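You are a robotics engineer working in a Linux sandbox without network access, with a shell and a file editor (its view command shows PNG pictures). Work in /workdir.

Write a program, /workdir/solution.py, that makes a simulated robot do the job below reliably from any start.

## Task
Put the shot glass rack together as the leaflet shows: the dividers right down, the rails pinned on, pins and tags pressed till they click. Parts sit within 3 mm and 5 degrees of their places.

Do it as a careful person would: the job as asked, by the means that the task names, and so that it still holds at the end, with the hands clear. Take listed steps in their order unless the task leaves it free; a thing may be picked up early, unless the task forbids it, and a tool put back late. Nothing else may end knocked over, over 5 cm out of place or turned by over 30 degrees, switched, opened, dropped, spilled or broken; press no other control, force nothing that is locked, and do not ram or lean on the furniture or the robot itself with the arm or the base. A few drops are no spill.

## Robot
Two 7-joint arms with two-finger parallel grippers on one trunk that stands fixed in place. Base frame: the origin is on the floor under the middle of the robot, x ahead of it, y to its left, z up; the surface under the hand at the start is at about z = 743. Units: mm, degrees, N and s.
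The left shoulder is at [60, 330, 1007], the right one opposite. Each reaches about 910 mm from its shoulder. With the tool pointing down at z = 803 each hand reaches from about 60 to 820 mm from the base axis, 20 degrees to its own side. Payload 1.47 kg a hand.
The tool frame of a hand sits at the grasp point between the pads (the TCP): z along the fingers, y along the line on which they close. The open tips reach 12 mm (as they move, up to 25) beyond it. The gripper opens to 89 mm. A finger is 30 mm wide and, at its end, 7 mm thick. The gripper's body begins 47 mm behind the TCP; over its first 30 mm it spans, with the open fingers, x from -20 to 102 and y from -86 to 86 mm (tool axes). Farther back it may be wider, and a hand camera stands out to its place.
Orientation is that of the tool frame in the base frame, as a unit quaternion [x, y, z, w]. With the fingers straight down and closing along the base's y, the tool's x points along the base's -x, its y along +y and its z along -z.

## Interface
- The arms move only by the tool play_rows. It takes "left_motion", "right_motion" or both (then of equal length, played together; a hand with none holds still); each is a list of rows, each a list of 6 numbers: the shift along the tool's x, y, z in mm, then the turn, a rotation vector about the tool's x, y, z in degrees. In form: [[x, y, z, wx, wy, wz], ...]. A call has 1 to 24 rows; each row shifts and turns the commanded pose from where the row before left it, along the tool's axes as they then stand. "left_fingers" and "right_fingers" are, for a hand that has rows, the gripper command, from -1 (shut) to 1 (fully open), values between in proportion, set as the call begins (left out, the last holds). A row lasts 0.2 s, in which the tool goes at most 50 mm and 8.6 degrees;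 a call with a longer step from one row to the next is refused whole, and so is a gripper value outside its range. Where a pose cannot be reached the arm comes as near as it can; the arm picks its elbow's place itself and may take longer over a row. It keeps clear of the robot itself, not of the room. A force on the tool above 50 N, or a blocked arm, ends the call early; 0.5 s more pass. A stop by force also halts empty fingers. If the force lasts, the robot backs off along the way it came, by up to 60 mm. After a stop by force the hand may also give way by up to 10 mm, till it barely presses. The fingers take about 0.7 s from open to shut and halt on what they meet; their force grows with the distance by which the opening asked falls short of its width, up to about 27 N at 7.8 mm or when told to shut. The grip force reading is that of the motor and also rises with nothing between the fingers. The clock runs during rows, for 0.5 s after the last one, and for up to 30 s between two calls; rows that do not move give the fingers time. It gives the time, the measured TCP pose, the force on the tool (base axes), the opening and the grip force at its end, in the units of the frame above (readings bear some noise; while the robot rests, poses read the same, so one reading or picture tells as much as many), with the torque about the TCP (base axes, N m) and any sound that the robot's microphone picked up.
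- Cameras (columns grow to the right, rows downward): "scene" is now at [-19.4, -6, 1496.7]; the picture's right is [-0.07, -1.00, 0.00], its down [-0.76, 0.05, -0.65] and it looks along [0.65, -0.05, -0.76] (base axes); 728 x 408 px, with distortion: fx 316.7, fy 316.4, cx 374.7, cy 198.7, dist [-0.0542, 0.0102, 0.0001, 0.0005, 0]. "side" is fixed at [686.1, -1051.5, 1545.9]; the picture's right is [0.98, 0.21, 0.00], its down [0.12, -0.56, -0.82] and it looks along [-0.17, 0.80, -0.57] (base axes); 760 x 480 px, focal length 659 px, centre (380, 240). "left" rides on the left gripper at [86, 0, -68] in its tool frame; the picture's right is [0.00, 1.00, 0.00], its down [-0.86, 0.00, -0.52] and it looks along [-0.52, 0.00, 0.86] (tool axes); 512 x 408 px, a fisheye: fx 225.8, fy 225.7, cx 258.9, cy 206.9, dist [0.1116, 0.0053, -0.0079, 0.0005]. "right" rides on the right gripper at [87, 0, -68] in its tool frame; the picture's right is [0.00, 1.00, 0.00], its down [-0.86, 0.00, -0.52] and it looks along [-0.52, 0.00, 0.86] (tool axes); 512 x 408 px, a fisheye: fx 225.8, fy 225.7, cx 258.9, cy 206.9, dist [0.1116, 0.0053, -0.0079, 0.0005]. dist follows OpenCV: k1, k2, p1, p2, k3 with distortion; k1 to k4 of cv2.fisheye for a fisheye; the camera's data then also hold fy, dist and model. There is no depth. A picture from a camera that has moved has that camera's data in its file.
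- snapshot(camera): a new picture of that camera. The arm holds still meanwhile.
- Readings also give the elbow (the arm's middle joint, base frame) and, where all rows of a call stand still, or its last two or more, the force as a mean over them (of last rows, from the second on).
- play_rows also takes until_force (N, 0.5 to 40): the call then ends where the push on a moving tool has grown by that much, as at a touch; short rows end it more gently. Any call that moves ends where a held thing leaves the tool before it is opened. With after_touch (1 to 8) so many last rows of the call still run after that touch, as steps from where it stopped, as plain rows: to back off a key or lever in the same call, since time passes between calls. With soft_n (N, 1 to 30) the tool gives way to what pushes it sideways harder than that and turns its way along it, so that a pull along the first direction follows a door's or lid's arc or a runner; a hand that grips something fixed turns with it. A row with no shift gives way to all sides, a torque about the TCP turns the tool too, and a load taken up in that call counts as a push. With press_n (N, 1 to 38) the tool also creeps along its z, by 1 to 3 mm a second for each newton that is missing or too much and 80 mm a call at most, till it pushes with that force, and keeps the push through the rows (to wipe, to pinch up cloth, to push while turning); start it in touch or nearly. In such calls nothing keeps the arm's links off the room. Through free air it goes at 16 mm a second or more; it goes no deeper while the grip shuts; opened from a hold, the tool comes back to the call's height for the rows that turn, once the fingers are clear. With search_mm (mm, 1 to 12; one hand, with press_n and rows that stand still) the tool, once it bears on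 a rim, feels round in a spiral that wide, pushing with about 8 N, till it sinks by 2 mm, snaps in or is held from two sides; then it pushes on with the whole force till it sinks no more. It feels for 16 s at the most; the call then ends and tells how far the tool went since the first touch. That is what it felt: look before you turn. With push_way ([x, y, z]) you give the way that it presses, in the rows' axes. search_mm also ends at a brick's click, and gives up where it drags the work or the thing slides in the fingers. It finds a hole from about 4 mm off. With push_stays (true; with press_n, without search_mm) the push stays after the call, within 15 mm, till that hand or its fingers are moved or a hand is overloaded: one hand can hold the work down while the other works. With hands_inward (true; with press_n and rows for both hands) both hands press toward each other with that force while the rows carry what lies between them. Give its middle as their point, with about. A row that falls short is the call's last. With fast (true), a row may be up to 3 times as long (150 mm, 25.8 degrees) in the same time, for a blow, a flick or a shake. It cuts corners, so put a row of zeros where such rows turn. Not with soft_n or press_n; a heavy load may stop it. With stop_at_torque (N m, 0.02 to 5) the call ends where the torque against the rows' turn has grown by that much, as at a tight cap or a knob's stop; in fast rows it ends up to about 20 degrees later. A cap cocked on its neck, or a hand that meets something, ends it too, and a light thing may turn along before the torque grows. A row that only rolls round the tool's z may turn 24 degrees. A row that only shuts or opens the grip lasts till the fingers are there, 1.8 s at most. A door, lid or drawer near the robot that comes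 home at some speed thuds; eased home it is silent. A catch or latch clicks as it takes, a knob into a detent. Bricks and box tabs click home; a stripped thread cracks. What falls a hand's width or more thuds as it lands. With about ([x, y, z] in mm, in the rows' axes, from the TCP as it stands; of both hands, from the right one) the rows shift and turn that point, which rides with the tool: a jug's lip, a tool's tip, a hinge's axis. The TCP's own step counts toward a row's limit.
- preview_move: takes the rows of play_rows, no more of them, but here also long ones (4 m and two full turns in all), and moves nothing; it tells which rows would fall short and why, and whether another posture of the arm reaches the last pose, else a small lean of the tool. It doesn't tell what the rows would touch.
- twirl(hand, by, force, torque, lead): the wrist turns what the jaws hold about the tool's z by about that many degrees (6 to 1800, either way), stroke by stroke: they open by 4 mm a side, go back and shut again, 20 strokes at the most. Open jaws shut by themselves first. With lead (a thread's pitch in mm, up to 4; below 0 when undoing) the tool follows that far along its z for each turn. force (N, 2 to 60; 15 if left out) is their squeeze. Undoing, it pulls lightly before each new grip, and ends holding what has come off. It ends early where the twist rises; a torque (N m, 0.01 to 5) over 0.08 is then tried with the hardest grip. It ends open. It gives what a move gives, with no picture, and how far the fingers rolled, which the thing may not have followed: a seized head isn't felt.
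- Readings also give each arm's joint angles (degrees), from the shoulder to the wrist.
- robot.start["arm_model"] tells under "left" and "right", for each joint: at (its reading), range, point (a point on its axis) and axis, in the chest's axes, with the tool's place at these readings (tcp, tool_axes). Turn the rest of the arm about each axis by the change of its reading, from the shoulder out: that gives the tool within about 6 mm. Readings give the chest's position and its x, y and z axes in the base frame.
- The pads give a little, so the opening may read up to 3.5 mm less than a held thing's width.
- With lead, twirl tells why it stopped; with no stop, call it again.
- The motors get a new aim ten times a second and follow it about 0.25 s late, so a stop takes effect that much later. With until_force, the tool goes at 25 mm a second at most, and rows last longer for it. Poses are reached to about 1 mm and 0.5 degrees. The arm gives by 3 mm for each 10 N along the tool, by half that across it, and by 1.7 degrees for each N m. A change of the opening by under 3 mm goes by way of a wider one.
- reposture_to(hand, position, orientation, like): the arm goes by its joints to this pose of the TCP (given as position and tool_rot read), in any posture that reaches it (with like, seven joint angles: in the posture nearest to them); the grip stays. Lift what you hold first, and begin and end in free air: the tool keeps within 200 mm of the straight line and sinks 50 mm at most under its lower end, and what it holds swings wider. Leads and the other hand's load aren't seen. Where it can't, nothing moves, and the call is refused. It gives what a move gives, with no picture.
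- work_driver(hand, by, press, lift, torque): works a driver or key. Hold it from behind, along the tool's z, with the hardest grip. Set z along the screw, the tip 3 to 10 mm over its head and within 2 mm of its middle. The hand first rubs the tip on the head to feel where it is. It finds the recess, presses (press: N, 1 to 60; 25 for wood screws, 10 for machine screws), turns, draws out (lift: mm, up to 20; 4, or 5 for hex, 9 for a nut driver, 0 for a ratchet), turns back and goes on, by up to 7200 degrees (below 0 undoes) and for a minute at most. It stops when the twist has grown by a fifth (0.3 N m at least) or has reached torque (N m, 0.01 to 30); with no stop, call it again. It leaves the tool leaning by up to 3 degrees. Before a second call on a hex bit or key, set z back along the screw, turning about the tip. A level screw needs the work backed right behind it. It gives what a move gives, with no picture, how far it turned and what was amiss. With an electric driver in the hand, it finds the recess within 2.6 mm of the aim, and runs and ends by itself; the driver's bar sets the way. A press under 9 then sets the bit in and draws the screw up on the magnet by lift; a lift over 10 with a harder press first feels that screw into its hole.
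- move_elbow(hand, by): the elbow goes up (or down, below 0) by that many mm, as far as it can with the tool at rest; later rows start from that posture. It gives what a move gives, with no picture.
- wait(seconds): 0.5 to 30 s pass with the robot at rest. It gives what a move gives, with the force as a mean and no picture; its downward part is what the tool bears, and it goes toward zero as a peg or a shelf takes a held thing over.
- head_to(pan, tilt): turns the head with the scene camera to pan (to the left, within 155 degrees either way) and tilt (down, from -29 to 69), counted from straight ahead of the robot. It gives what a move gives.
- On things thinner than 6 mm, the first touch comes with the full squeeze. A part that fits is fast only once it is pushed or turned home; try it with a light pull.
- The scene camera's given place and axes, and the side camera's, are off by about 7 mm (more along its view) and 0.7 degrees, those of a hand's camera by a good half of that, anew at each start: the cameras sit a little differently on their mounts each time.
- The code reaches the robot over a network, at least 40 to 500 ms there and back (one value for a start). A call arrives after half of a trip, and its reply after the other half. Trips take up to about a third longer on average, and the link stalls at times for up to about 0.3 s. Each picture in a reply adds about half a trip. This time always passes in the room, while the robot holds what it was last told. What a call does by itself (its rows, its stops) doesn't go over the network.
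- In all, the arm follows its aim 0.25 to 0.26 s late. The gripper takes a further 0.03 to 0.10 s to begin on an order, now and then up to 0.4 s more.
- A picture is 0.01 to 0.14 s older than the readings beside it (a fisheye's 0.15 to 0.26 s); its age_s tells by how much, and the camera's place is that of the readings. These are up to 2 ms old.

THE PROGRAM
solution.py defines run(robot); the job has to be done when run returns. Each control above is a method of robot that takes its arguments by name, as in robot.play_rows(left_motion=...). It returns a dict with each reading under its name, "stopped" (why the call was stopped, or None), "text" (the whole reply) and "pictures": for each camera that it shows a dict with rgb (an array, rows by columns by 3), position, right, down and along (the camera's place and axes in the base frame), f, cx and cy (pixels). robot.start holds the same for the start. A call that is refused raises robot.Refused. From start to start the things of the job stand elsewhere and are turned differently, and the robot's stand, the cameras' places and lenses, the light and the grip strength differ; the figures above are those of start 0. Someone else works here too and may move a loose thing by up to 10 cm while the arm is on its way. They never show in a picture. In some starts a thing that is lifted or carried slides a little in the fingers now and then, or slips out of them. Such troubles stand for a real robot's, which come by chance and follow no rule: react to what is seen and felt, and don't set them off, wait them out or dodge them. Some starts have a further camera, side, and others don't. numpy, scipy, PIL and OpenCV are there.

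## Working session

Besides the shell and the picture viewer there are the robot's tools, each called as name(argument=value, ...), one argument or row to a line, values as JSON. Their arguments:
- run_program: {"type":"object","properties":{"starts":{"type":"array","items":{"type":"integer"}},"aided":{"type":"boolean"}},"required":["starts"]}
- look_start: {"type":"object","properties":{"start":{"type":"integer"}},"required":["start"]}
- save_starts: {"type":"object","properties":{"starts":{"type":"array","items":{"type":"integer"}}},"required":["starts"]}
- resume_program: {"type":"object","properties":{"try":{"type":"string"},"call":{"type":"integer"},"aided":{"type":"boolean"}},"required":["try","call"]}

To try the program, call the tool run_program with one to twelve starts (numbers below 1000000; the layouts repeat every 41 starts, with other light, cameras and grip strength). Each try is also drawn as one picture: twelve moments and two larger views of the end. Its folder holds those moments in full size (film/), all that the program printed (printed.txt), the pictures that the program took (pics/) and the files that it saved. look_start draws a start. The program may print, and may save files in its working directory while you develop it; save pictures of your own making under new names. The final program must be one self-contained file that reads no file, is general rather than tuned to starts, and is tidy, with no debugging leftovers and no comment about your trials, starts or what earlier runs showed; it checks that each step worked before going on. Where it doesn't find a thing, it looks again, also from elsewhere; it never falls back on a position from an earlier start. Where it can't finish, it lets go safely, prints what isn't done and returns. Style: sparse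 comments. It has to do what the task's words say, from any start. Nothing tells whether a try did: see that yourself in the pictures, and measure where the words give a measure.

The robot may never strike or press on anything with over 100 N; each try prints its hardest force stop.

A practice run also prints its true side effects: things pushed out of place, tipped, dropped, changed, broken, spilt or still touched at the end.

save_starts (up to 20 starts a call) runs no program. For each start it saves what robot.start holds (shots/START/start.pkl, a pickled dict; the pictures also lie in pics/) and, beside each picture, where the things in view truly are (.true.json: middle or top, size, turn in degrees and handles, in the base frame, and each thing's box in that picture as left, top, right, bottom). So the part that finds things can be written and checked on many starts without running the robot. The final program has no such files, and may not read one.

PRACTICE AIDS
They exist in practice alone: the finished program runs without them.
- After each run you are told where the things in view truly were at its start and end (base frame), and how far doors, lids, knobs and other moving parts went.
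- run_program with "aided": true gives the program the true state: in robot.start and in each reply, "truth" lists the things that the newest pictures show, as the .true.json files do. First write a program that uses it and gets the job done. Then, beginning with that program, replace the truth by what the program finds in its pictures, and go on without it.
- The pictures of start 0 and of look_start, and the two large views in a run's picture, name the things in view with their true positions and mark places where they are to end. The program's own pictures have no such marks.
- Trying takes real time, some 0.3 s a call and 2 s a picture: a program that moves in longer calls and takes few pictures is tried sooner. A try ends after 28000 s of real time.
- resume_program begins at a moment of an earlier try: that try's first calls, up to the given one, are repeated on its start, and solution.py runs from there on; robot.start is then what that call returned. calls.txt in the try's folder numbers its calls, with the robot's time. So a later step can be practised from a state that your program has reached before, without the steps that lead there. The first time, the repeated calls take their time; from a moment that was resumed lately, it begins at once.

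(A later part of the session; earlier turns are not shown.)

```bash
cd /workdir && ls && wc -l src/*.py && cat src/a_geometry.py src/b_parts.py
```

```text
__pycache__
pics
runs
shots
solution.py
src
start0
tools
view
  186 src/a_geometry.py
  163 src/b_parts.py
  204 src/c_vision.py
  284 src/d_search.py
  279 src/e_arms.py
  267 src/f_plans.py
  214 src/g_bench.py
  398 src/h_job.py
 1995 total
"""Puts the shot glass rack together.

The rack is stood on the bench in front of the mat, where both arms reach it. Parts are found by
fitting their outlines to the hand cameras' pictures; parts that lie flat go from hand to hand so
that each is put in from straight above.
"""
import collections
import contextlib
import copy
import functools
import itertools

import cv2
import numpy as np
from scipy.spatial.transform import Rotation

X, Y, Z = np.eye(3)
HANDS = ("left", "right")
OTHER = {"left": "right", "right": "left"}
SIDE = {"left": 1.0, "right": -1.0}
MAT_Z, BENCH_Z = 743.0, 740.0


class Setback(Exception):
    """A step did not work; it may be tried again."""


class NoWay(Setback):
    """A hand cannot get to where it is wanted."""


class RackMoved(Setback):
    """The rack is no longer where it was seen."""


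class Unfinished(Exception):
    """The job cannot be completed."""


def vec(*values):
    return np.array(values, float)


def unit(v):
    return v / (np.linalg.norm(v, axis=-1, keepdims=True) + 1e-12)


def turn(axis, degrees):
    return Rotation.from_rotvec(np.radians(degrees) * np.asarray(axis, float)).as_matrix()


def turn_vector(R):
    return np.degrees(Rotation.from_matrix(R).as_rotvec())


def turn_between(a, b):
    axis = np.cross(a, b)
    if np.linalg.norm(axis) < 1e-9:
        axis = np.cross(a, X if abs(a[0]) < 0.9 else Y)
    return turn(unit(axis), angle(a, b))


def angle(a, b):
    return np.degrees(np.arccos(np.clip(unit(a) @ unit(b), -1, 1)))


def heading(v):
    return np.degrees(np.arctan2(v[1], v[0]))


def wrap(degrees):
    return (degrees + 180) % 360 - 180


def level(degrees):
    return vec(np.cos(np.radians(degrees)), np.sin(np.radians(degrees)), 0)


def at_height(p, z):
    return vec(p[0], p[1], z)


def down(yaw=0.0, pitch=0.0, roll=0.0):
    """Tool axes. At yaw 0 the camera is on the robot's side; pitch swings the fingers away from it."""
    return turn(Z, yaw) @ turn(Y, -pitch) @ turn(X, roll) @ np.diag([-1.0, 1.0, -1.0])


class Pose:
    def __init__(self, p=(0, 0, 0), R=np.eye(3)):
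        self.p, self.R = np.array(p, float), np.array(R, float)

    def __call__(self, points):
        return np.asarray(points, float) @ self.R.T + self.p

    def __matmul__(self, other):
        return Pose(self(other.p), self.R @ other.R)

    def local(self, points):
        return (np.asarray(points, float) - self.p) @ self.R

    def inverse(self):
        return Pose(-self.p @ self.R, self.R.T)

    def shifted(self, by):
        return Pose(self.p + by, self.R)

    def nudged(self, step):
        """Shift (mm) and turn (degrees) in the pose's own axes."""
        return self @ Pose(step[:3], Rotation.from_rotvec(np.radians(step[3:])).as_matrix())

    def offset_to(self, other):
        return np.r_[self.local(other.p), turn_vector(self.R.T @ other.R)]

    @property
    def yaw(self):
        return heading(self.R[:, 0])


def flat(p, yaw=0.0):
    return Pose(p, turn(Z, yaw))


class Box:
    def __init__(self, pose, half):
        self.pose, self.half = pose, np.array(half, float)

    @staticmethod
    def span(x, y, z):
        limits = np.sort(np.array([x, y, z], float))
        return Box(Pose(limits.mean(1)), (limits[:, 1] - limits[:, 0]) / 2)

    def moved(self, pose):
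        return Box(pose @ self.pose, self.half)

    def corners(self):
        return self.pose(np.array(list(itertools.product((-1, 1), repeat=3))) * self.half)

    def skin(self, spacing):
        axes = [np.linspace(-h, h, int(np.ceil(2 * h / spacing)) + 1) for h in self.half]
        points = np.stack(np.meshgrid(*axes), -1).reshape(-1, 3)
        return self.pose(points[(np.abs(points) > self.half - 1e-6).any(1)])

    def distance(self, points):
        d = np.abs(self.pose.local(points)) - self.half
        return np.linalg.norm(np.maximum(d, 0), axis=-1) + np.minimum(d.max(-1), 0)

    def hides(self, eye, points, margin=0.0):
        start, rays = self.pose.local(eye), (points - eye) @ self.pose.R
        rays = np.where(np.abs(rays) < 1e-9, 1e-9, rays)
        a, b = (-self.half - margin - start) / rays, (self.half + margin - start) / rays
        enter, leave = np.minimum(a, b).max(-1), np.maximum(a, b).min(-1)
        short = 1 - (2.0 + 2 * margin) / np.linalg.norm(rays, axis=-1)
        return (enter < leave) & (leave > 0) & (enter < short)


def tip_reach(gap):
    """How far the finger tips stand out beyond the TCP at this opening."""
    return float(np.interp(gap, [0, 9, 18, 31, 44, 67, 89], [24.6, 25.1, 25.1, 24.8, 23.8, 19.6, 12.2]))


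def finger_boxes(gap):
    """Of each finger: the pad, the rib on its back, the knuckle and the links."""
    g, tip = gap / 2, tip_reach(gap)
    boxes = []
    for s in (-1, 1):
        boxes += [Box.span((-15, 15), (s * g, s * (g + 7.2)), (tip - 40, tip)),
                  Box.span((-8, 8), (s * (g + 7.2), s * (g + 14)), (tip - 40, tip - 7.5)),
                  Box.span((-17, 17), (s * g, s * (g + 22)), (tip - 62, tip - 40)),
                  Box.span((-17, 17), (s * g, s * max(g + 42, 62)), (-75, tip - 56))]
    return boxes


HAND_BODY = [Box.span((-24, 45), (-58, 58), (-150, -47)), Box.span((45, 112), (-24, 24), (-110, -47)),
             Box.span((-48, 48), (-48, 48), (-300, -110))]
JAW_SHADOW = Box.span((-15, 15), (-7, 7), (-15, 25))
CAMERA_AT, CAMERA_WAY = vec(86, 0, -68), unit(vec(-0.52, 0, 0.86))


def skin_of(boxes, spacing):
    return np.concatenate([box.skin(spacing) for box in boxes])


def clearance(points, boxes):
    low, high = points.reshape(-1, 3).min(0), points.reshape(-1, 3).max(0)
    near = [box for box in boxes if box.distance((low + high) / 2) < np.linalg.norm(high - low) / 2 + 60]
    return min([60.0] + [float(box.distance(points).min()) for box in near])


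def line_marks(a, b, outward, spacing, face=Z):
    """Points along an edge of a bright face: place, way along, way off the face, and the face's normal."""
    a, b = np.array(a, float), np.array(b, float)
    n = max(1, int(round(np.linalg.norm(b - a) / spacing)))
    return np.array([[a + (b - a) * (i + 0.5) / n, unit(b - a), outward, face] for i in range(n)], float)


def strip_marks(a, b, width, spacing):
    a, b = np.array(a, float), np.array(b, float)
    across = np.cross(unit(b - a), Z)
    return np.concatenate([line_marks(a + s * across * width / 2, b + s * across * width / 2, s * across, spacing)
                           for s in (-1, 1)])


def hole_marks(centre, radius, face=Z, count=14):
    return np.array([[centre + radius * level(a), level(a + 90), -level(a), face]
                     for a in np.arange(count) * 360 / count], float)


def rings(*profile, step=15):
    return np.array([r * level(a) + z * Z for r, z in profile for a in range(0, 360, step)])


def slab(corners, thickness):
    return np.array([(x, s * thickness / 2, z) for x, z in corners for s in (-1, 1)], float)


class Shape:
    """A kind of thing, z up as it is to end.

    boxes serve for clearance and hiding, hulls (convex pieces) for its outline, marks for its other edges.
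    clues are (mask, points, weight) for the search; rests are the turns it may lie in, the usual ones first.
    """

    def __init__(self, name, colour, boxes, clues, rests, yaws, spread, hulls=(), marks=(), spacing=6.0):
        self.name, self.colour, self.boxes, self.clues = name, colour, boxes, clues
        self.rests, self.yaws, self.spread, self.hulls, self.spacing = rests, yaws, spread, hulls, spacing
        self.marks = np.concatenate(marks) if len(marks) else np.zeros((0, 4, 3))
        self.corners = np.concatenate(hulls or [box.corners() for box in boxes])
        self.slits = []


def filled(colour, boxes, spacing, core=None):
    """Clues that a thing is of this colour and that the air round it is not."""
    if core is None:
        core = skin_of([Box(box.pose, np.maximum(box.half - 1.5, 0)) for box in boxes], spacing)
    around = skin_of([Box(box.pose, box.half + 5) for box in boxes], spacing)
    return [(colour, core, 1.0), (colour, around[np.min([box.distance(around) for box in boxes], axis=0) > 4.5], -0.8)]


class Thing:
    def __init__(self, shape, pose, quality=1.0):
        self.shape, self.pose, self.quality = shape, pose, quality

    def moved(self, pose):
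        return Thing(self.shape, pose @ self.pose, self.quality)

    def upended(self):
        return Thing(self.shape, self.pose @ Pose(R=turn(X, 180)), self.quality)

    def boxes(self):
        return [box.moved(self.pose) for box in self.shape.boxes]


def boxes_of(things):
    return [box for thing in things for box in thing.boxes()]


RACK_L, RACK_W, RACK_H, WALL, FLOOR, GRID = 124.0, 94.0, 60.0, 4.0, 5.0, 15.0
POST_X, POST_Y = 115.0, 85.0
MAT_X, MAT_Y = 154.0, 344.5
PLATE_H, RAIL_H, PIN_H, TAG_H = 27.0, 6.0, 18.5, 12.5
LEAFLET = (4, 212, 166)


def border(x, y, z, spacing):
    ends = [(-x, -y, z), (x, -y, z), (x, y, z), (-x, y, z)]
    return np.concatenate([line_marks(a, b, np.cross(Z, unit(np.subtract(b, a))), spacing)
                           for a, b in zip(ends, ends[1:] + ends[:1])])


def mat_shape():
    """The mat with the fittings that stand on it, the leaflet behind it, and the next kit."""
    boxes = [Box(Pose((268, y, 128), turn(Y, 36)), LEAFLET) for y in (0, -720)]
    boxes += [Box.span((-129, -100), (-710, -401), (0, 22)), Box.span((-55, 17), (-535, -458), (0, 18))]
    boxes += [Box.span((-128, 58), (-299.5, -269.5), (0, 26)), Box.span((205, 360), (-150, 150), (-3, 45)),
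              Box.span((-MAT_X, MAT_X), (-MAT_Y, MAT_Y), (-3, 0))]
    boxes += [Box.span((85, 125), (y - 2, y + 2), (0, 18)) for y in (-274.5, -316.5)]
    boxes += [Box.span((x - 5, x + 5), (161, 334), (0, 17)) for x in (-50, 50)]
    clues = [("dark", border(MAT_X - 5 * s, MAT_Y - 5 * s, 0, 15)[:, 0], s) for s in (1, -1)]
    block = [strip_marks((-124, -284.5, 26), (54, -284.5, 26), 30, 6), strip_marks((-35, -296, 26), (-35, -273, 26), 186, 2)]
    return Shape("mat", "grey", boxes, clues, [[np.eye(3)]], np.arange(-6, 6.1, 0.5), (5, 5, 0.1, 0.02, 0.02, 1),
                 marks=[border(MAT_X, MAT_Y, 0, 12)] + block)


def rack_shape(with_floor):
    marks, boxes = [], []
    for s in (-1, 1):
        x, y = s * (RACK_L - WALL / 2), s * (RACK_W - WALL / 2)
        marks += [strip_marks((-104, y, RACK_H), (104, y, RACK_H), WALL, 6),
                  strip_marks((x, -74, RACK_H), (x, 74, RACK_H), WALL, 5)]
        marks += [hole_marks(vec(s * POST_X, t * POST_Y, RACK_H), 4.5) for t in (-1, 1)]
        boxes += [Box.span((-RACK_L, RACK_L), (y - 2, y + 2), (0, RACK_H)),
                  Box.span((x - 2, x + 2), (-RACK_W, RACK_W), (0, RACK_H))]
        boxes += [Box(Pose((s * POST_X, t * POST_Y, RACK_H / 2)), (7, 7, RACK_H / 2)) for t in (-1, 1)]
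    boxes.append(Box.span((-RACK_L, RACK_L), (-RACK_W, RACK_W), (0, FLOOR)))
    if with_floor:
        marks += [strip_marks((i * GRID, -5 * GRID, FLOOR), (i * GRID, 5 * GRID, FLOOR), 3.6, GRID) for i in range(-6, 7)]
        marks += [strip_marks((-7 * GRID, i * GRID, FLOOR), (7 * GRID, i * GRID, FLOOR), 3.6, GRID) for i in range(-4, 5)]
    clues = [("rim", border(RACK_L - inset, RACK_W - inset, RACK_H, 9)[:, 0], weight) for inset, weight in ((2, 1), (7, -0.8))]
    return Shape("rack", "grey", boxes, clues, [[np.eye(3)]], np.arange(0, 180, 1.5), (5, 5, 1.5, 0.5, 0.5, 3), marks=marks)


def divider_shape(name, colour, half, slots, slots_up):
    h, s = PLATE_H, 1 if slots_up else -1

    def piece(left, right, z):
        low, high = sorted((0, z))
        corners = [(left, low), (left, high), (right, low), (right, high)]
        return slab([(x - 4 * np.sign(x) * (abs(x) == half and level_z == -h), level_z) for x, level_z in corners], 3)

    cuts = [-half] + [x + side for x in slots for side in (-2, 2)] + [half]
    teeth = list(zip(cuts[::2], cuts[1::2]))
    hulls = [piece(-half, half, -s * h)] + [piece(a, b, s * h) for a, b in teeth]
    marks = [strip_marks((a + 4, 0, h), (b - 4, 0, h), 3, 6) for a, b in (teeth if slots_up else [(-half, half)])]
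    boxes = [Box(Pose(), (half, 1.5, h))]
    clues = filled(colour, boxes, 14) + [("ridge", line_marks((-half, 0, h), (half, 0, h), Y, 6)[:, 0], 0.5)]
    rests = [[np.eye(3)], [turn(X, 90)], [turn(X, tilt) for tilt in (15, 30, 45, 60)]]
    shape = Shape(name, colour, boxes, clues, rests, np.arange(0, 360, 1.5), (5, 4, 3, 4, 2, 2), hulls, marks)
    shape.slits = [vec(x, 0, s * h / 2) for x in slots]
    return shape


def rail_shape():
    body = Box(Pose(), (RACK_L, 9.5, RAIL_H))
    marks = [hole_marks(vec(s * POST_X, 0, t * RAIL_H), 4.5, t * Z) for s in (-1, 1) for t in (-1, 1)]
    return Shape("rail", "green", [body], filled("green", [body], 12), [[np.eye(3)], [turn(X, 90)]],
                 np.arange(0, 180, 1.5), (5, 4, 3, 0.7, 2, 2), [body.corners()], marks, 5)


def pin_shape():
    boxes = [Box.span((-8, 8), (-8, 8), (6.5, PIN_H)), Box.span((-3.6, 3.6), (-3.6, 3.6), (-PIN_H, 6.5))]
    hulls = [rings((9, 6.5), (9, PIN_H - 2), (7, PIN_H)), rings((4, 6.5), (4, 5 - PIN_H), (1.5, -PIN_H))]
    core = np.concatenate([rings((7, 8), (7, 16), step=45), rings(*[(2, z) for z in range(-16, 6, 4)], step=90)])
    return Shape("pin", "red", boxes, filled("red", boxes, 5, core), [[turn(X, tilt) for tilt in (0, 30, 60, 77, 90, 180)]],
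                 np.arange(0, 360, 12), (4, 4, 4, 12, 12, 0.1), hulls, spacing=2)


def tag_shape():
    cap = Box.span((-15, 15), (-5, 5), (2.5, TAG_H))
    legs = [Box.span((-15, 15), (2.2 * s, 5 * s), (-TAG_H, 2.5)) for s in (-1, 1)]
    boxes = [Box(Pose(), (15, 5, TAG_H))]
    return Shape("tag", "yellow", boxes, filled("yellow", boxes, 5), [[np.eye(3), turn(X, 90), turn(Y, 90)]],
                 np.arange(0, 180, 9), (4, 4, 4, 8, 8, 8), [box.corners() for box in [cap] + legs], spacing=2)


MAT, RACK, RACK_WITH_FLOOR = mat_shape(), rack_shape(False), rack_shape(True)
LONG = divider_shape("long divider", "cream", 119.5, (-60, 0, 60), True)
SHORT = divider_shape("short divider", "blue", 89.5, (-30, 30), False)
RAIL, PIN, TAG = rail_shape(), pin_shape(), tag_shape()
BENCH = Box.span((150, 1200), (-1200, 1200), (600, BENCH_Z))
```

```bash
cd /workdir && cat src/h_job.py
```

```text
class Job:
    def __init__(self, robot):
        self.arms = Arms(robot)
        self.bench = Bench(self.arms)
        self.holds = {}
        self.failed = []
        self.work_place = self.rack_home = self.amiss = None

    def travel(self, hand, options, gap=None, make_room=True):
        return self.arms.travel(hand, options, self.bench.obstacles(), gap, make_room)

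    def meeting_places(self, hand, load, gap, room):
        for z in (865, 910):
            yield from meetings(hand, load, gap, room, vec(self.bench.mat.pose.p[0] - 90, 0, z), self.bench.obstacles())

    def choose(self, things, hands, further):
        """The best grasp of any of the things; further tells what a grasp will cost later on."""
        holds = [hold for thing in things for hold in holds_on(thing, hands, self.bench.ground)]
        for hold in holds:
            hold.cost += 10 * max(0, SURE - hold.thing.quality) + np.linalg.norm(hold.pose.p - shoulder(hold.hand)) / 200
            hold.cost += sum(hold.likeness(other) for other in self.failed)
        standing = {thing: self.bench.standing(thing) for thing in things}
        best, least = None, np.inf
        for hold in sorted(holds, key=lambda hold: hold.cost):
            for addition in (lambda: open_for(hold, standing[hold.thing]), lambda: further(hold)):
                if hold.cost < least:
                    hold.cost += addition()
            if hold.cost < least:
                best, least = hold, hold.cost
        return best

    def pick(self, hold, sure):
        """Takes the thing up; gives False if it seems to have moved, unless its place is sure."""
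        arms, bench, hand, thing = self.arms, self.bench, hold.hand, hold.thing
        self.failed.append(hold)
        self.travel(hand, [[hold.pose @ Pose(-BACK * Z), hold.pose]], hold.gap)
        before = thing.pose
        if not bench.recheck(thing, arms.look(hand)) and not sure:
            self.failed.pop()
            return False
        spin = turn(Z, turn_vector(thing.pose.R @ before.R.T)[2])
        goal = Pose(at_height(thing.pose.p, before.p[2]) + spin @ (hold.pose.p - before.p), spin @ hold.pose.R)
        arms.settle(hand, goal @ Pose((hold.aside, 0, -26)))
        deeper = 3.5 + tip_reach(hold.width) - tip_reach(hold.gap) if hold.touches else 0
        if arms.feel(hand, goal @ Pose((hold.aside, 0, -1 if hold.aside else -5)), 4, 2.5):
            if hold.aside:
                arms.feel(hand, goal @ Pose(-Z), 3, 0.7)
            arms.feel(hand, goal @ Pose(deeper * Z), 4, 1.2)
        if arms.pose(hand).local(goal.p)[2] < 3.5 + deeper:
            arms.grip(hand, 0)
        grasped = arms.pose(hand)
        if not arms.lifts(hand, hold.width):
            arms.grip(hand, hold.gap)
            arms.withdraw(hand)
            bench.seek(thing.shape, thing.pose.p)
            raise Setback(f"the grasp missed the {thing.shape.name}")
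        self.failed.pop()
        bench.things = [other for other in bench.things if other is not thing]
        short = grasped.local(goal.p) * vec(1, 0, 1)
        arms.held[hand], self.holds[hand] = hold.load.moved(Pose(short)), hold
        arms.move(hand, grasped.shifted(32 * Z), 8)
        if thing is not bench.rack:
            arms.withdraw(hand, 35)
        return True

    def shove(self, thing, hands):
        """Pushes a part out of a tight spot; tells whether there was a way to."""
        arms, bench = self.arms, self.bench
        plans = list(shoves(thing, hands, bench.standing(thing), bench.ground)) if thing.shape in (RAIL, PIN, TAG) else []
        for _, hand, first, last in sorted(plans, key=lambda plan: plan[0])[:3]:
            with contextlib.suppress(NoWay):
                self.travel(hand, [[first.shifted(BACK * Z), first, last]], 0)
                arms.grip(hand, 0)
                arms.settle(hand, first.shifted(28 * Z))
                if arms.feel(hand, first, 4, 2.5):
                    arms.feel(hand, last, 10, 2.5)
                arms.withdraw(hand)
                return True
        return False

    def fetch(self, shape, hands, further, things=None):
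        """Picks up one of these things, or else any of this shape; gives the hand that has it."""
        doubted = []
        for _ in range(5):
            if not self.bench.loose(shape):
                self.bench.hunt(shape)
            choice = [thing for thing in things or () if thing in self.bench.things] or self.bench.loose(shape)
            hold = self.choose(choice, hands, further)
            thing = hold.thing if hold else min(choice, key=lambda thing: thing.quality)
            sure = any(np.linalg.norm(thing.pose.p - place) < 3 for place in doubted)
            doubted.append(thing.pose.p)
            hemmed_in = not hold or hold.cost > HOPELESS
            if not (hemmed_in and (not sure or self.shove(thing, hands))) and hold and self.pick(hold, sure):
                return hold.hand
            self.bench.seek(shape, thing.pose.p)
        raise Setback(f"the {shape.name} cannot be grasped where it was seen")

    def put_down(self, hand, tools):
        """Lowers the load till it rests, at the first of these tool poses that is in reach."""
        arms = self.arms
        tool = tools[self.travel(hand, [[tool.shifted(35 * Z), tool] for tool in tools])]
        if arms.feel(hand, tool.shifted(8 * Z), 4, 4):
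            arms.feel(hand, tool.shifted(-14 * Z), 4, 1.5)
        thing = arms.held[hand].moved(arms.pose(hand))
        arms.let_go(hand)
        arms.withdraw(hand, 70)
        return thing

    def lay_aside(self, hand):
        bench, load, options = self.bench, self.arms.held[hand], []
        boxes = bench.standing() + (Thing(RACK, self.work_place).boxes() if self.work_place else [])
        points = np.r_[skin_of(load.boxes(), 15), skin_of(finger_boxes(40), 25)]
        for x, y, yaw in itertools.product(range(-270, 60, 30), range(-330, 331, 30), (0, 90)):
            R = turn(Z, yaw * SIDE[hand]) @ self.holds[hand].pose.R
            tool = Pose(bench.mat.pose((x, y, 0)) - R @ load.pose.p, R)
            corners = tool(load.pose(load.shape.corners))
            tool = tool.shifted((bench.ground(corners) - corners[:, 2]).max() * Z)
            on_edge = abs(x + MAT_X) < np.ptp(corners[:, 0]) / 2 + 30
            cost = strain(hand, tool) + np.hypot(x + 70, y - 40 * SIDE[hand]) / 100 + 3 * on_edge
            if np.isfinite(cost) and corners[:, 0].min() > 300:
                options.append((cost + (50 - min(clearance(tool(points), boxes), 50)) / 3, tool))
        thing = self.put_down(hand, [tool for _, tool in sorted(options, key=lambda option: option[0])[:4]])
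        bench.seek(thing.shape, thing.pose.p)

    def move_rack(self, place):
        arms, rack = self.arms, self.bench.rack

        def set_down(load):
            turned = 180 * (place.R[:, 0] @ rack.pose.R[:, 0] < 0)
            return place @ Pose(R=turn(Z, turned)) @ load.pose.inverse()

        def further(hold):
            return strain(hold.hand, set_down(hold.load)) + 5 * (hold.pose.R[2, 2] > -0.99)

        hand = arms.holder(RACK) or self.fetch(RACK, [hand for hand in HANDS if not arms.held[hand]], further)
        pose = self.put_down(hand, [set_down(arms.held[hand])]).pose
        rack.pose = flat(at_height(pose.p, place.p[2]), pose.yaw)

    def carry_rack(self):
        """Stands the rack in front of the mat, its long walls across."""
        arms, bench, rack = self.arms, self.bench, self.bench.rack
        if bench.rack_is_propped():
            print("Something lies under the rack.")
            self.move_rack(self.rack_home)
            bench.survey_parts()

        def in_the_way(place):
            room = [Box(place, (RACK_L + 35, RACK_W + 15, 200))]
            return [thing for thing in bench.things if clearance(skin_of(thing.boxes(), 10), room) < 0]

        places = [flat((bench.mat.pose.p[0] - MAT_X - RACK_W - 12, y, BENCH_Z), 90) for y in (0, 25, -25, 50, -50)]
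        self.work_place = min(places, key=lambda place: len(in_the_way(place)))
        for thing in in_the_way(self.work_place):
            self.lay_aside(self.fetch(thing.shape, HANDS, lambda hold: MOVE - hold.use, [thing]))
        for thing in bench.loose(LONG):
            leans_on_rack = clearance(skin_of(thing.boxes(), 10), rack.boxes()) < 6
            if leans_on_rack and not arms.loads() and len(self.failed) < 3:
                arms.park(self.fetch(LONG, ["left"], lambda hold: 0, [thing]), bench.obstacles())
        self.move_rack(self.work_place)
        bench.check_rack()

    def rack_is_ready(self):
        bench = self.bench
        return self.work_place and np.linalg.norm(bench.rack.pose.p - self.work_place.p) < 30 and not bench.rack_is_propped()

    def measure_load(self, hand, views):
        arms, load = self.arms, self.arms.held[hand]
        tool = arms.pose(hand)
        spread = {PIN: (2, 0.6, 1.5, 5, 5, 1), TAG: (2, 0.6, 1.5, 1, 3, 1)}.get(load.shape, (6, 0.8, 2, 1.5, 2, 0.8))
        hiding = self.bench.standing() + [JAW_SHADOW.moved(tool)] * (7 < arms.gap(hand) < 12)
        found = refit(views, load.moved(tool), hiding, spread, tool @ Pose(18 * Z), SURE)
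        if found.quality < 0.5:
            raise Setback(f"the {load.shape.name} in the {hand} hand is not clear")
        arms.held[hand] = found.moved(tool.inverse())

    def pass_on(self, giver):
        arms, taker = self.arms, OTHER[giver]
        plans = list(itertools.islice(self.meeting_places(giver, arms.held[giver], arms.gap(giver), -1), 40))
        for _, pose, width, grasp in plans[::4] + plans[:1]:
            with contextlib.suppress(NoWay):
                self.travel(giver, [[pose]])
                self.travel(taker, [[pose @ grasp @ Pose(-BACK * Z), pose @ grasp]], width + 14, make_room=False)
                break
        else:
            raise Setback("the hands find no place to meet")
        grasp = arms.held[giver].pose.inverse() @ grasp
        self.measure_load(giver, [arms.look(hand) for hand in HANDS])
        goal = arms.pose(giver) @ arms.held[giver].pose @ grasp
        arms.settle(taker, goal @ Pose(-22 * Z))
        if arms.feel(taker, goal, 4, 2.5):
            arms.settle(taker, goal)
            arms.grip(taker, 0)
        if not arms.has(taker, width):
            arms.grip(taker, width + 14)
            arms.withdraw(taker)
            raise Setback("the hand-over missed")
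        arms.held[taker] = Thing(arms.held[giver].shape, grasp.inverse())
        self.holds[taker] = Hold(taker, None, arms.held[taker], FIT, width, Pose(R=down(60 * SIDE[taker])), 0)
        arms.let_go(giver)
        arms.withdraw(giver, 80)
        self.measure_load(taker, [arms.look(hand) for hand in HANDS])
        return taker

    def watch(self, hand, points):
        """Brings the other hand's camera to bear on the points; gives both cameras' views."""
        arms, other = self.arms, OTHER[hand]
        hiding = self.bench.standing() + [box.moved(arms.pose(hand)) for box in finger_boxes(arms.gap(hand)) + HAND_BODY]
        points_of_hand = skin_of(arms.body(other, 89), 25)
        poses = (pose for pose in vantages(other, arms.pose(other), points, hiding, arms.pose(hand))
                 if clearance(pose(points_of_hand), hiding + boxes_of(arms.loads())) > 30)
        poses = list(itertools.islice(poses, 8))
        if not (poses and arms.near(other, poses[0], 1, 1) and arms.gap(other) > 80):
            with contextlib.suppress(NoWay):
                self.travel(other, [[pose] for pose in poses], 89, make_room=False)
        return [arms.look(hand), arms.look(other)]

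    def insert(self, hand, slot):
        arms, bench = self.arms, self.bench

        def seat(same):
            return bench.placed(slot).pose @ same @ arms.held[hand].pose.inverse()

        ways = [same for _, same in seats(hand, arms.held[hand], bench.placed(slot).pose, arms.gap(hand) + 14, bench.standing())]
        same = ways[self.travel(hand, [[seat(same).shifted((slot.depth + 24) * Z), seat(same)] for same in ways[:4]])]
        for _ in range(2):
            expected = seat(same)
            part = arms.held[hand].moved(arms.pose(hand))
            views = self.watch(hand, np.r_[part.pose(slot.shape.clues[0][1][::5]), bench.placed(slot).pose([(0, 0, 30)])])
            bench.locate_rack(views)
            self.measure_load(hand, views)
            if divider_reversed(views, arms.held[hand].moved(arms.pose(hand)), bench.standing()):
                arms.held[hand], self.holds[hand].use = arms.held[hand].upended(), PASS
                raise Setback(f"the {slot.shape.name} is upside down")
            if np.linalg.norm(expected.offset_to(seat(same))) < 6:
                break
            arms.settle(hand, seat(same).shifted((slot.depth + 16) * Z), 2.5)
        latched = arms.latched
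        self.push_in(hand, slot, seat(same), self.rail_offset(slot, views) if slot.shape is PIN else np.zeros(3))
        arms.let_go(hand)
        arms.withdraw(hand)
        if slot.latches and arms.latched <= latched:
            self.press(hand, slot)
        self.confirm(slot, [arms.look(hand), arms.look(OTHER[hand])], arms.latched > latched)

    def push_in(self, hand, slot, goal, aside):
        """Lowers the load to the tool pose goal, entering aside of it; lifts it out again if it sticks."""
        arms, latched = self.arms, self.arms.latched

        def to_go():
            return arms.pose(hand).p[2] - goal.p[2]

        arms.settle(hand, goal.shifted(aside + (slot.depth + 4) * Z), 0.8)
        if slot.depth:
            arms.feel(hand, goal.shifted(aside + (slot.depth - 9) * Z), 6, 1.5)
            if abs(to_go() - slot.depth) < 3 and slot.shape is not PIN:
                arms.grope(hand, 9)
        if 9 < to_go() < slot.depth - 3:
            if np.linalg.norm(aside) > 0.8:
                arms.move(hand, goal.shifted(to_go() * Z), 1)
            arms.feel(hand, goal.shifted(6 * Z), 8, 3 if slot.depth > 30 else 1.5)
        if to_go() < slot.stroke:
            arms.feel(hand, goal.shifted(-(3 + 0.3 * slot.force) * Z), slot.force, 1)
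        if arms.latched <= latched and to_go() > (5 if slot.latches else 2.5):
            arms.move(hand, arms.pose(hand).shifted((slot.depth + 20 - to_go()) * Z), 6)
            raise Setback(f"the {slot.shape.name} did not go in")

    def rail_offset(self, slot, views):
        """How far the rail's hole lies beside the post's."""
        rail, *pins = (other for other in self.bench.slots if other.pose.p[1] == slot.pose.p[1])
        found, _ = self.bench.misplacement(rail, views)
        offset = at_height(found.pose((slot.pose.p[0], 0, 0)) - self.bench.placed(slot).pose.p, 0)
        far = np.linalg.norm(offset) > 15
        if (far or found.quality < FAINT) and not any(pin.done for pin in pins):
            rail.done = False
            self.arms.dropped_at.append(found.pose.p)
        if far or found.quality < 0.5:
            raise Setback("the rail is not in its place")
        return offset

    def press(self, hand, slot):
        """Presses a part home with shut fingers."""
        arms = self.arms
        top = self.bench.placed(slot).pose(slot.shape.corners[:, 2].max() * Z)
        yaw = lean_and_yaw(arms.pose(hand).R)[1]
        tools = [Pose(top + tip_reach(0) * Z, down(yaw + by)) for by in (0, 60, -60, 120, -120)]
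        tool = tools[self.travel(hand, [[tool.shifted(35 * Z), tool] for tool in tools], 0)]
        arms.grip(hand, 0)
        arms.settle(hand, tool.shifted(18 * Z))
        arms.feel(hand, tool.shifted(-(2 + 0.5 * slot.force) * Z), 1.6 * slot.force, 1)
        arms.withdraw(hand)

    def confirm(self, slot, views, clicked):
        bench = self.bench
        slot.done = True
        with contextlib.suppress(RackMoved):
            bench.locate_rack(views)
        found, sits = bench.misplacement(slot, views)
        slot.done = clicked if slot.latches else sits
        if not slot.done:
            if found.quality > CLEAR:
                bench.things.append(found)
            else:
                self.arms.dropped_at.append(found.pose.p)
            raise Setback(f"the {slot.shape.name} does not sit right")

    def look_over(self):
        """Presses down what was amiss at the last look, and checks the whole rack."""
        bench = self.bench
        for slot in self.amiss or ():
            self.press("left" if bench.placed(slot).pose.p[1] > 0 else "right", slot)
        views = bench.look_round(bench.rack.pose.p, 250)
        bench.locate_rack(views)
        undone = self.arms.latched < sum(slot.latches for slot in bench.slots)
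        # The short dividers hide the long ones, and can only be down if those are.
        self.amiss = [slot for slot in bench.slots if slot.shape is not LONG
                      and ((undone and slot.latches) or not bench.misplacement(slot, views)[1])]

    def cost_to_fit(self, hold, slot):
        """What is still to do after this grasp; one that leads nowhere serves to move the part."""
        bench, ways = self.bench, []
        if hold.use == FIT:
            ways = seats(hold.hand, hold.load, bench.placed(slot).pose, hold.width + 14, bench.standing(hold.thing))
        if hold.use == PASS:
            ways = list(itertools.islice(self.meeting_places(hold.hand, hold.load, hold.width, 1), 1))
        if ways:
            return ways[0][0] / 2
        cost, hold.use = MOVE - hold.use, MOVE
        return cost

    def fill(self):
        """Goes one step toward filling the first empty slot."""
        arms, slot = self.arms, next(slot for slot in self.bench.slots if not slot.done)
        for hand in HANDS:
            if arms.held[hand] and arms.held[hand].shape is not slot.shape:
                self.lay_aside(hand)
        hand = arms.holder(slot.shape)
        strays = [thing for thing in self.bench.loose(slot.shape) if np.linalg.norm(thing.pose.p - self.bench.rack.pose.p) < 165]
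        hand = hand or self.fetch(slot.shape, HANDS, lambda hold: self.cost_to_fit(hold, slot), strays)
        if self.holds[hand].use == MOVE:
            self.lay_aside(hand)
            return
        if self.holds[hand].use == PASS:
            hand = self.pass_on(hand)
        self.insert(hand, slot)

    def attempt(self, step, done, tries):
        """Repeats a step till done() holds; a load that fails twice running is laid down and taken anew."""
        arms, failures = self.arms, 0
        for _ in range(tries):
            if done():
                return
            try:
                if failures >= 2:
                    failures = 0
                    for hand in HANDS:
                        if arms.held[hand] and arms.held[hand].shape is not RACK:
                            self.lay_aside(hand)
                try:
                    step()
                except RackMoved:
                    self.bench.seek_rack()
            except (Setback, arms.robot.Refused) as trouble:
                print(f"Trying again: {trouble}.")
                failures = failures + 1 if arms.loads() else 0
        if not done():
            raise Unfinished("a step keeps failing")

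    def work(self):
        bench = self.bench
        self.attempt(bench.survey_rack, lambda: bench.mat is not None, 4)
        bench.survey_parts()
        self.rack_home = bench.rack.pose
        self.attempt(self.carry_rack, self.rack_is_ready, 9)
        for count in range(1, len(bench.slots) + 1):
            self.attempt(self.fill, lambda: all(slot.done for slot in bench.slots[:count]), 12)
        self.attempt(self.look_over, lambda: self.amiss == [], 5)

    def finish(self):
        for hand in HANDS:
            with contextlib.suppress(Setback, self.arms.robot.Refused):
                if self.arms.held[hand]:
                    self.lay_aside(hand)
            with contextlib.suppress(Setback, self.arms.robot.Refused):
                self.arms.park(hand, self.bench.obstacles())


def run(robot):
    job = Job(robot)
    try:
        job.work()
        print("The rack is together.")
    except Unfinished as trouble:
        left = collections.Counter(slot.shape.name for slot in job.amiss or job.bench.slots if job.amiss or not slot.done)
        names = ", ".join(f"{count} x {name}" for name, count in left.items())
        print(f"Not finished: {trouble}. Not done: {names or 'the last check'}.")
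    job.finish()
```

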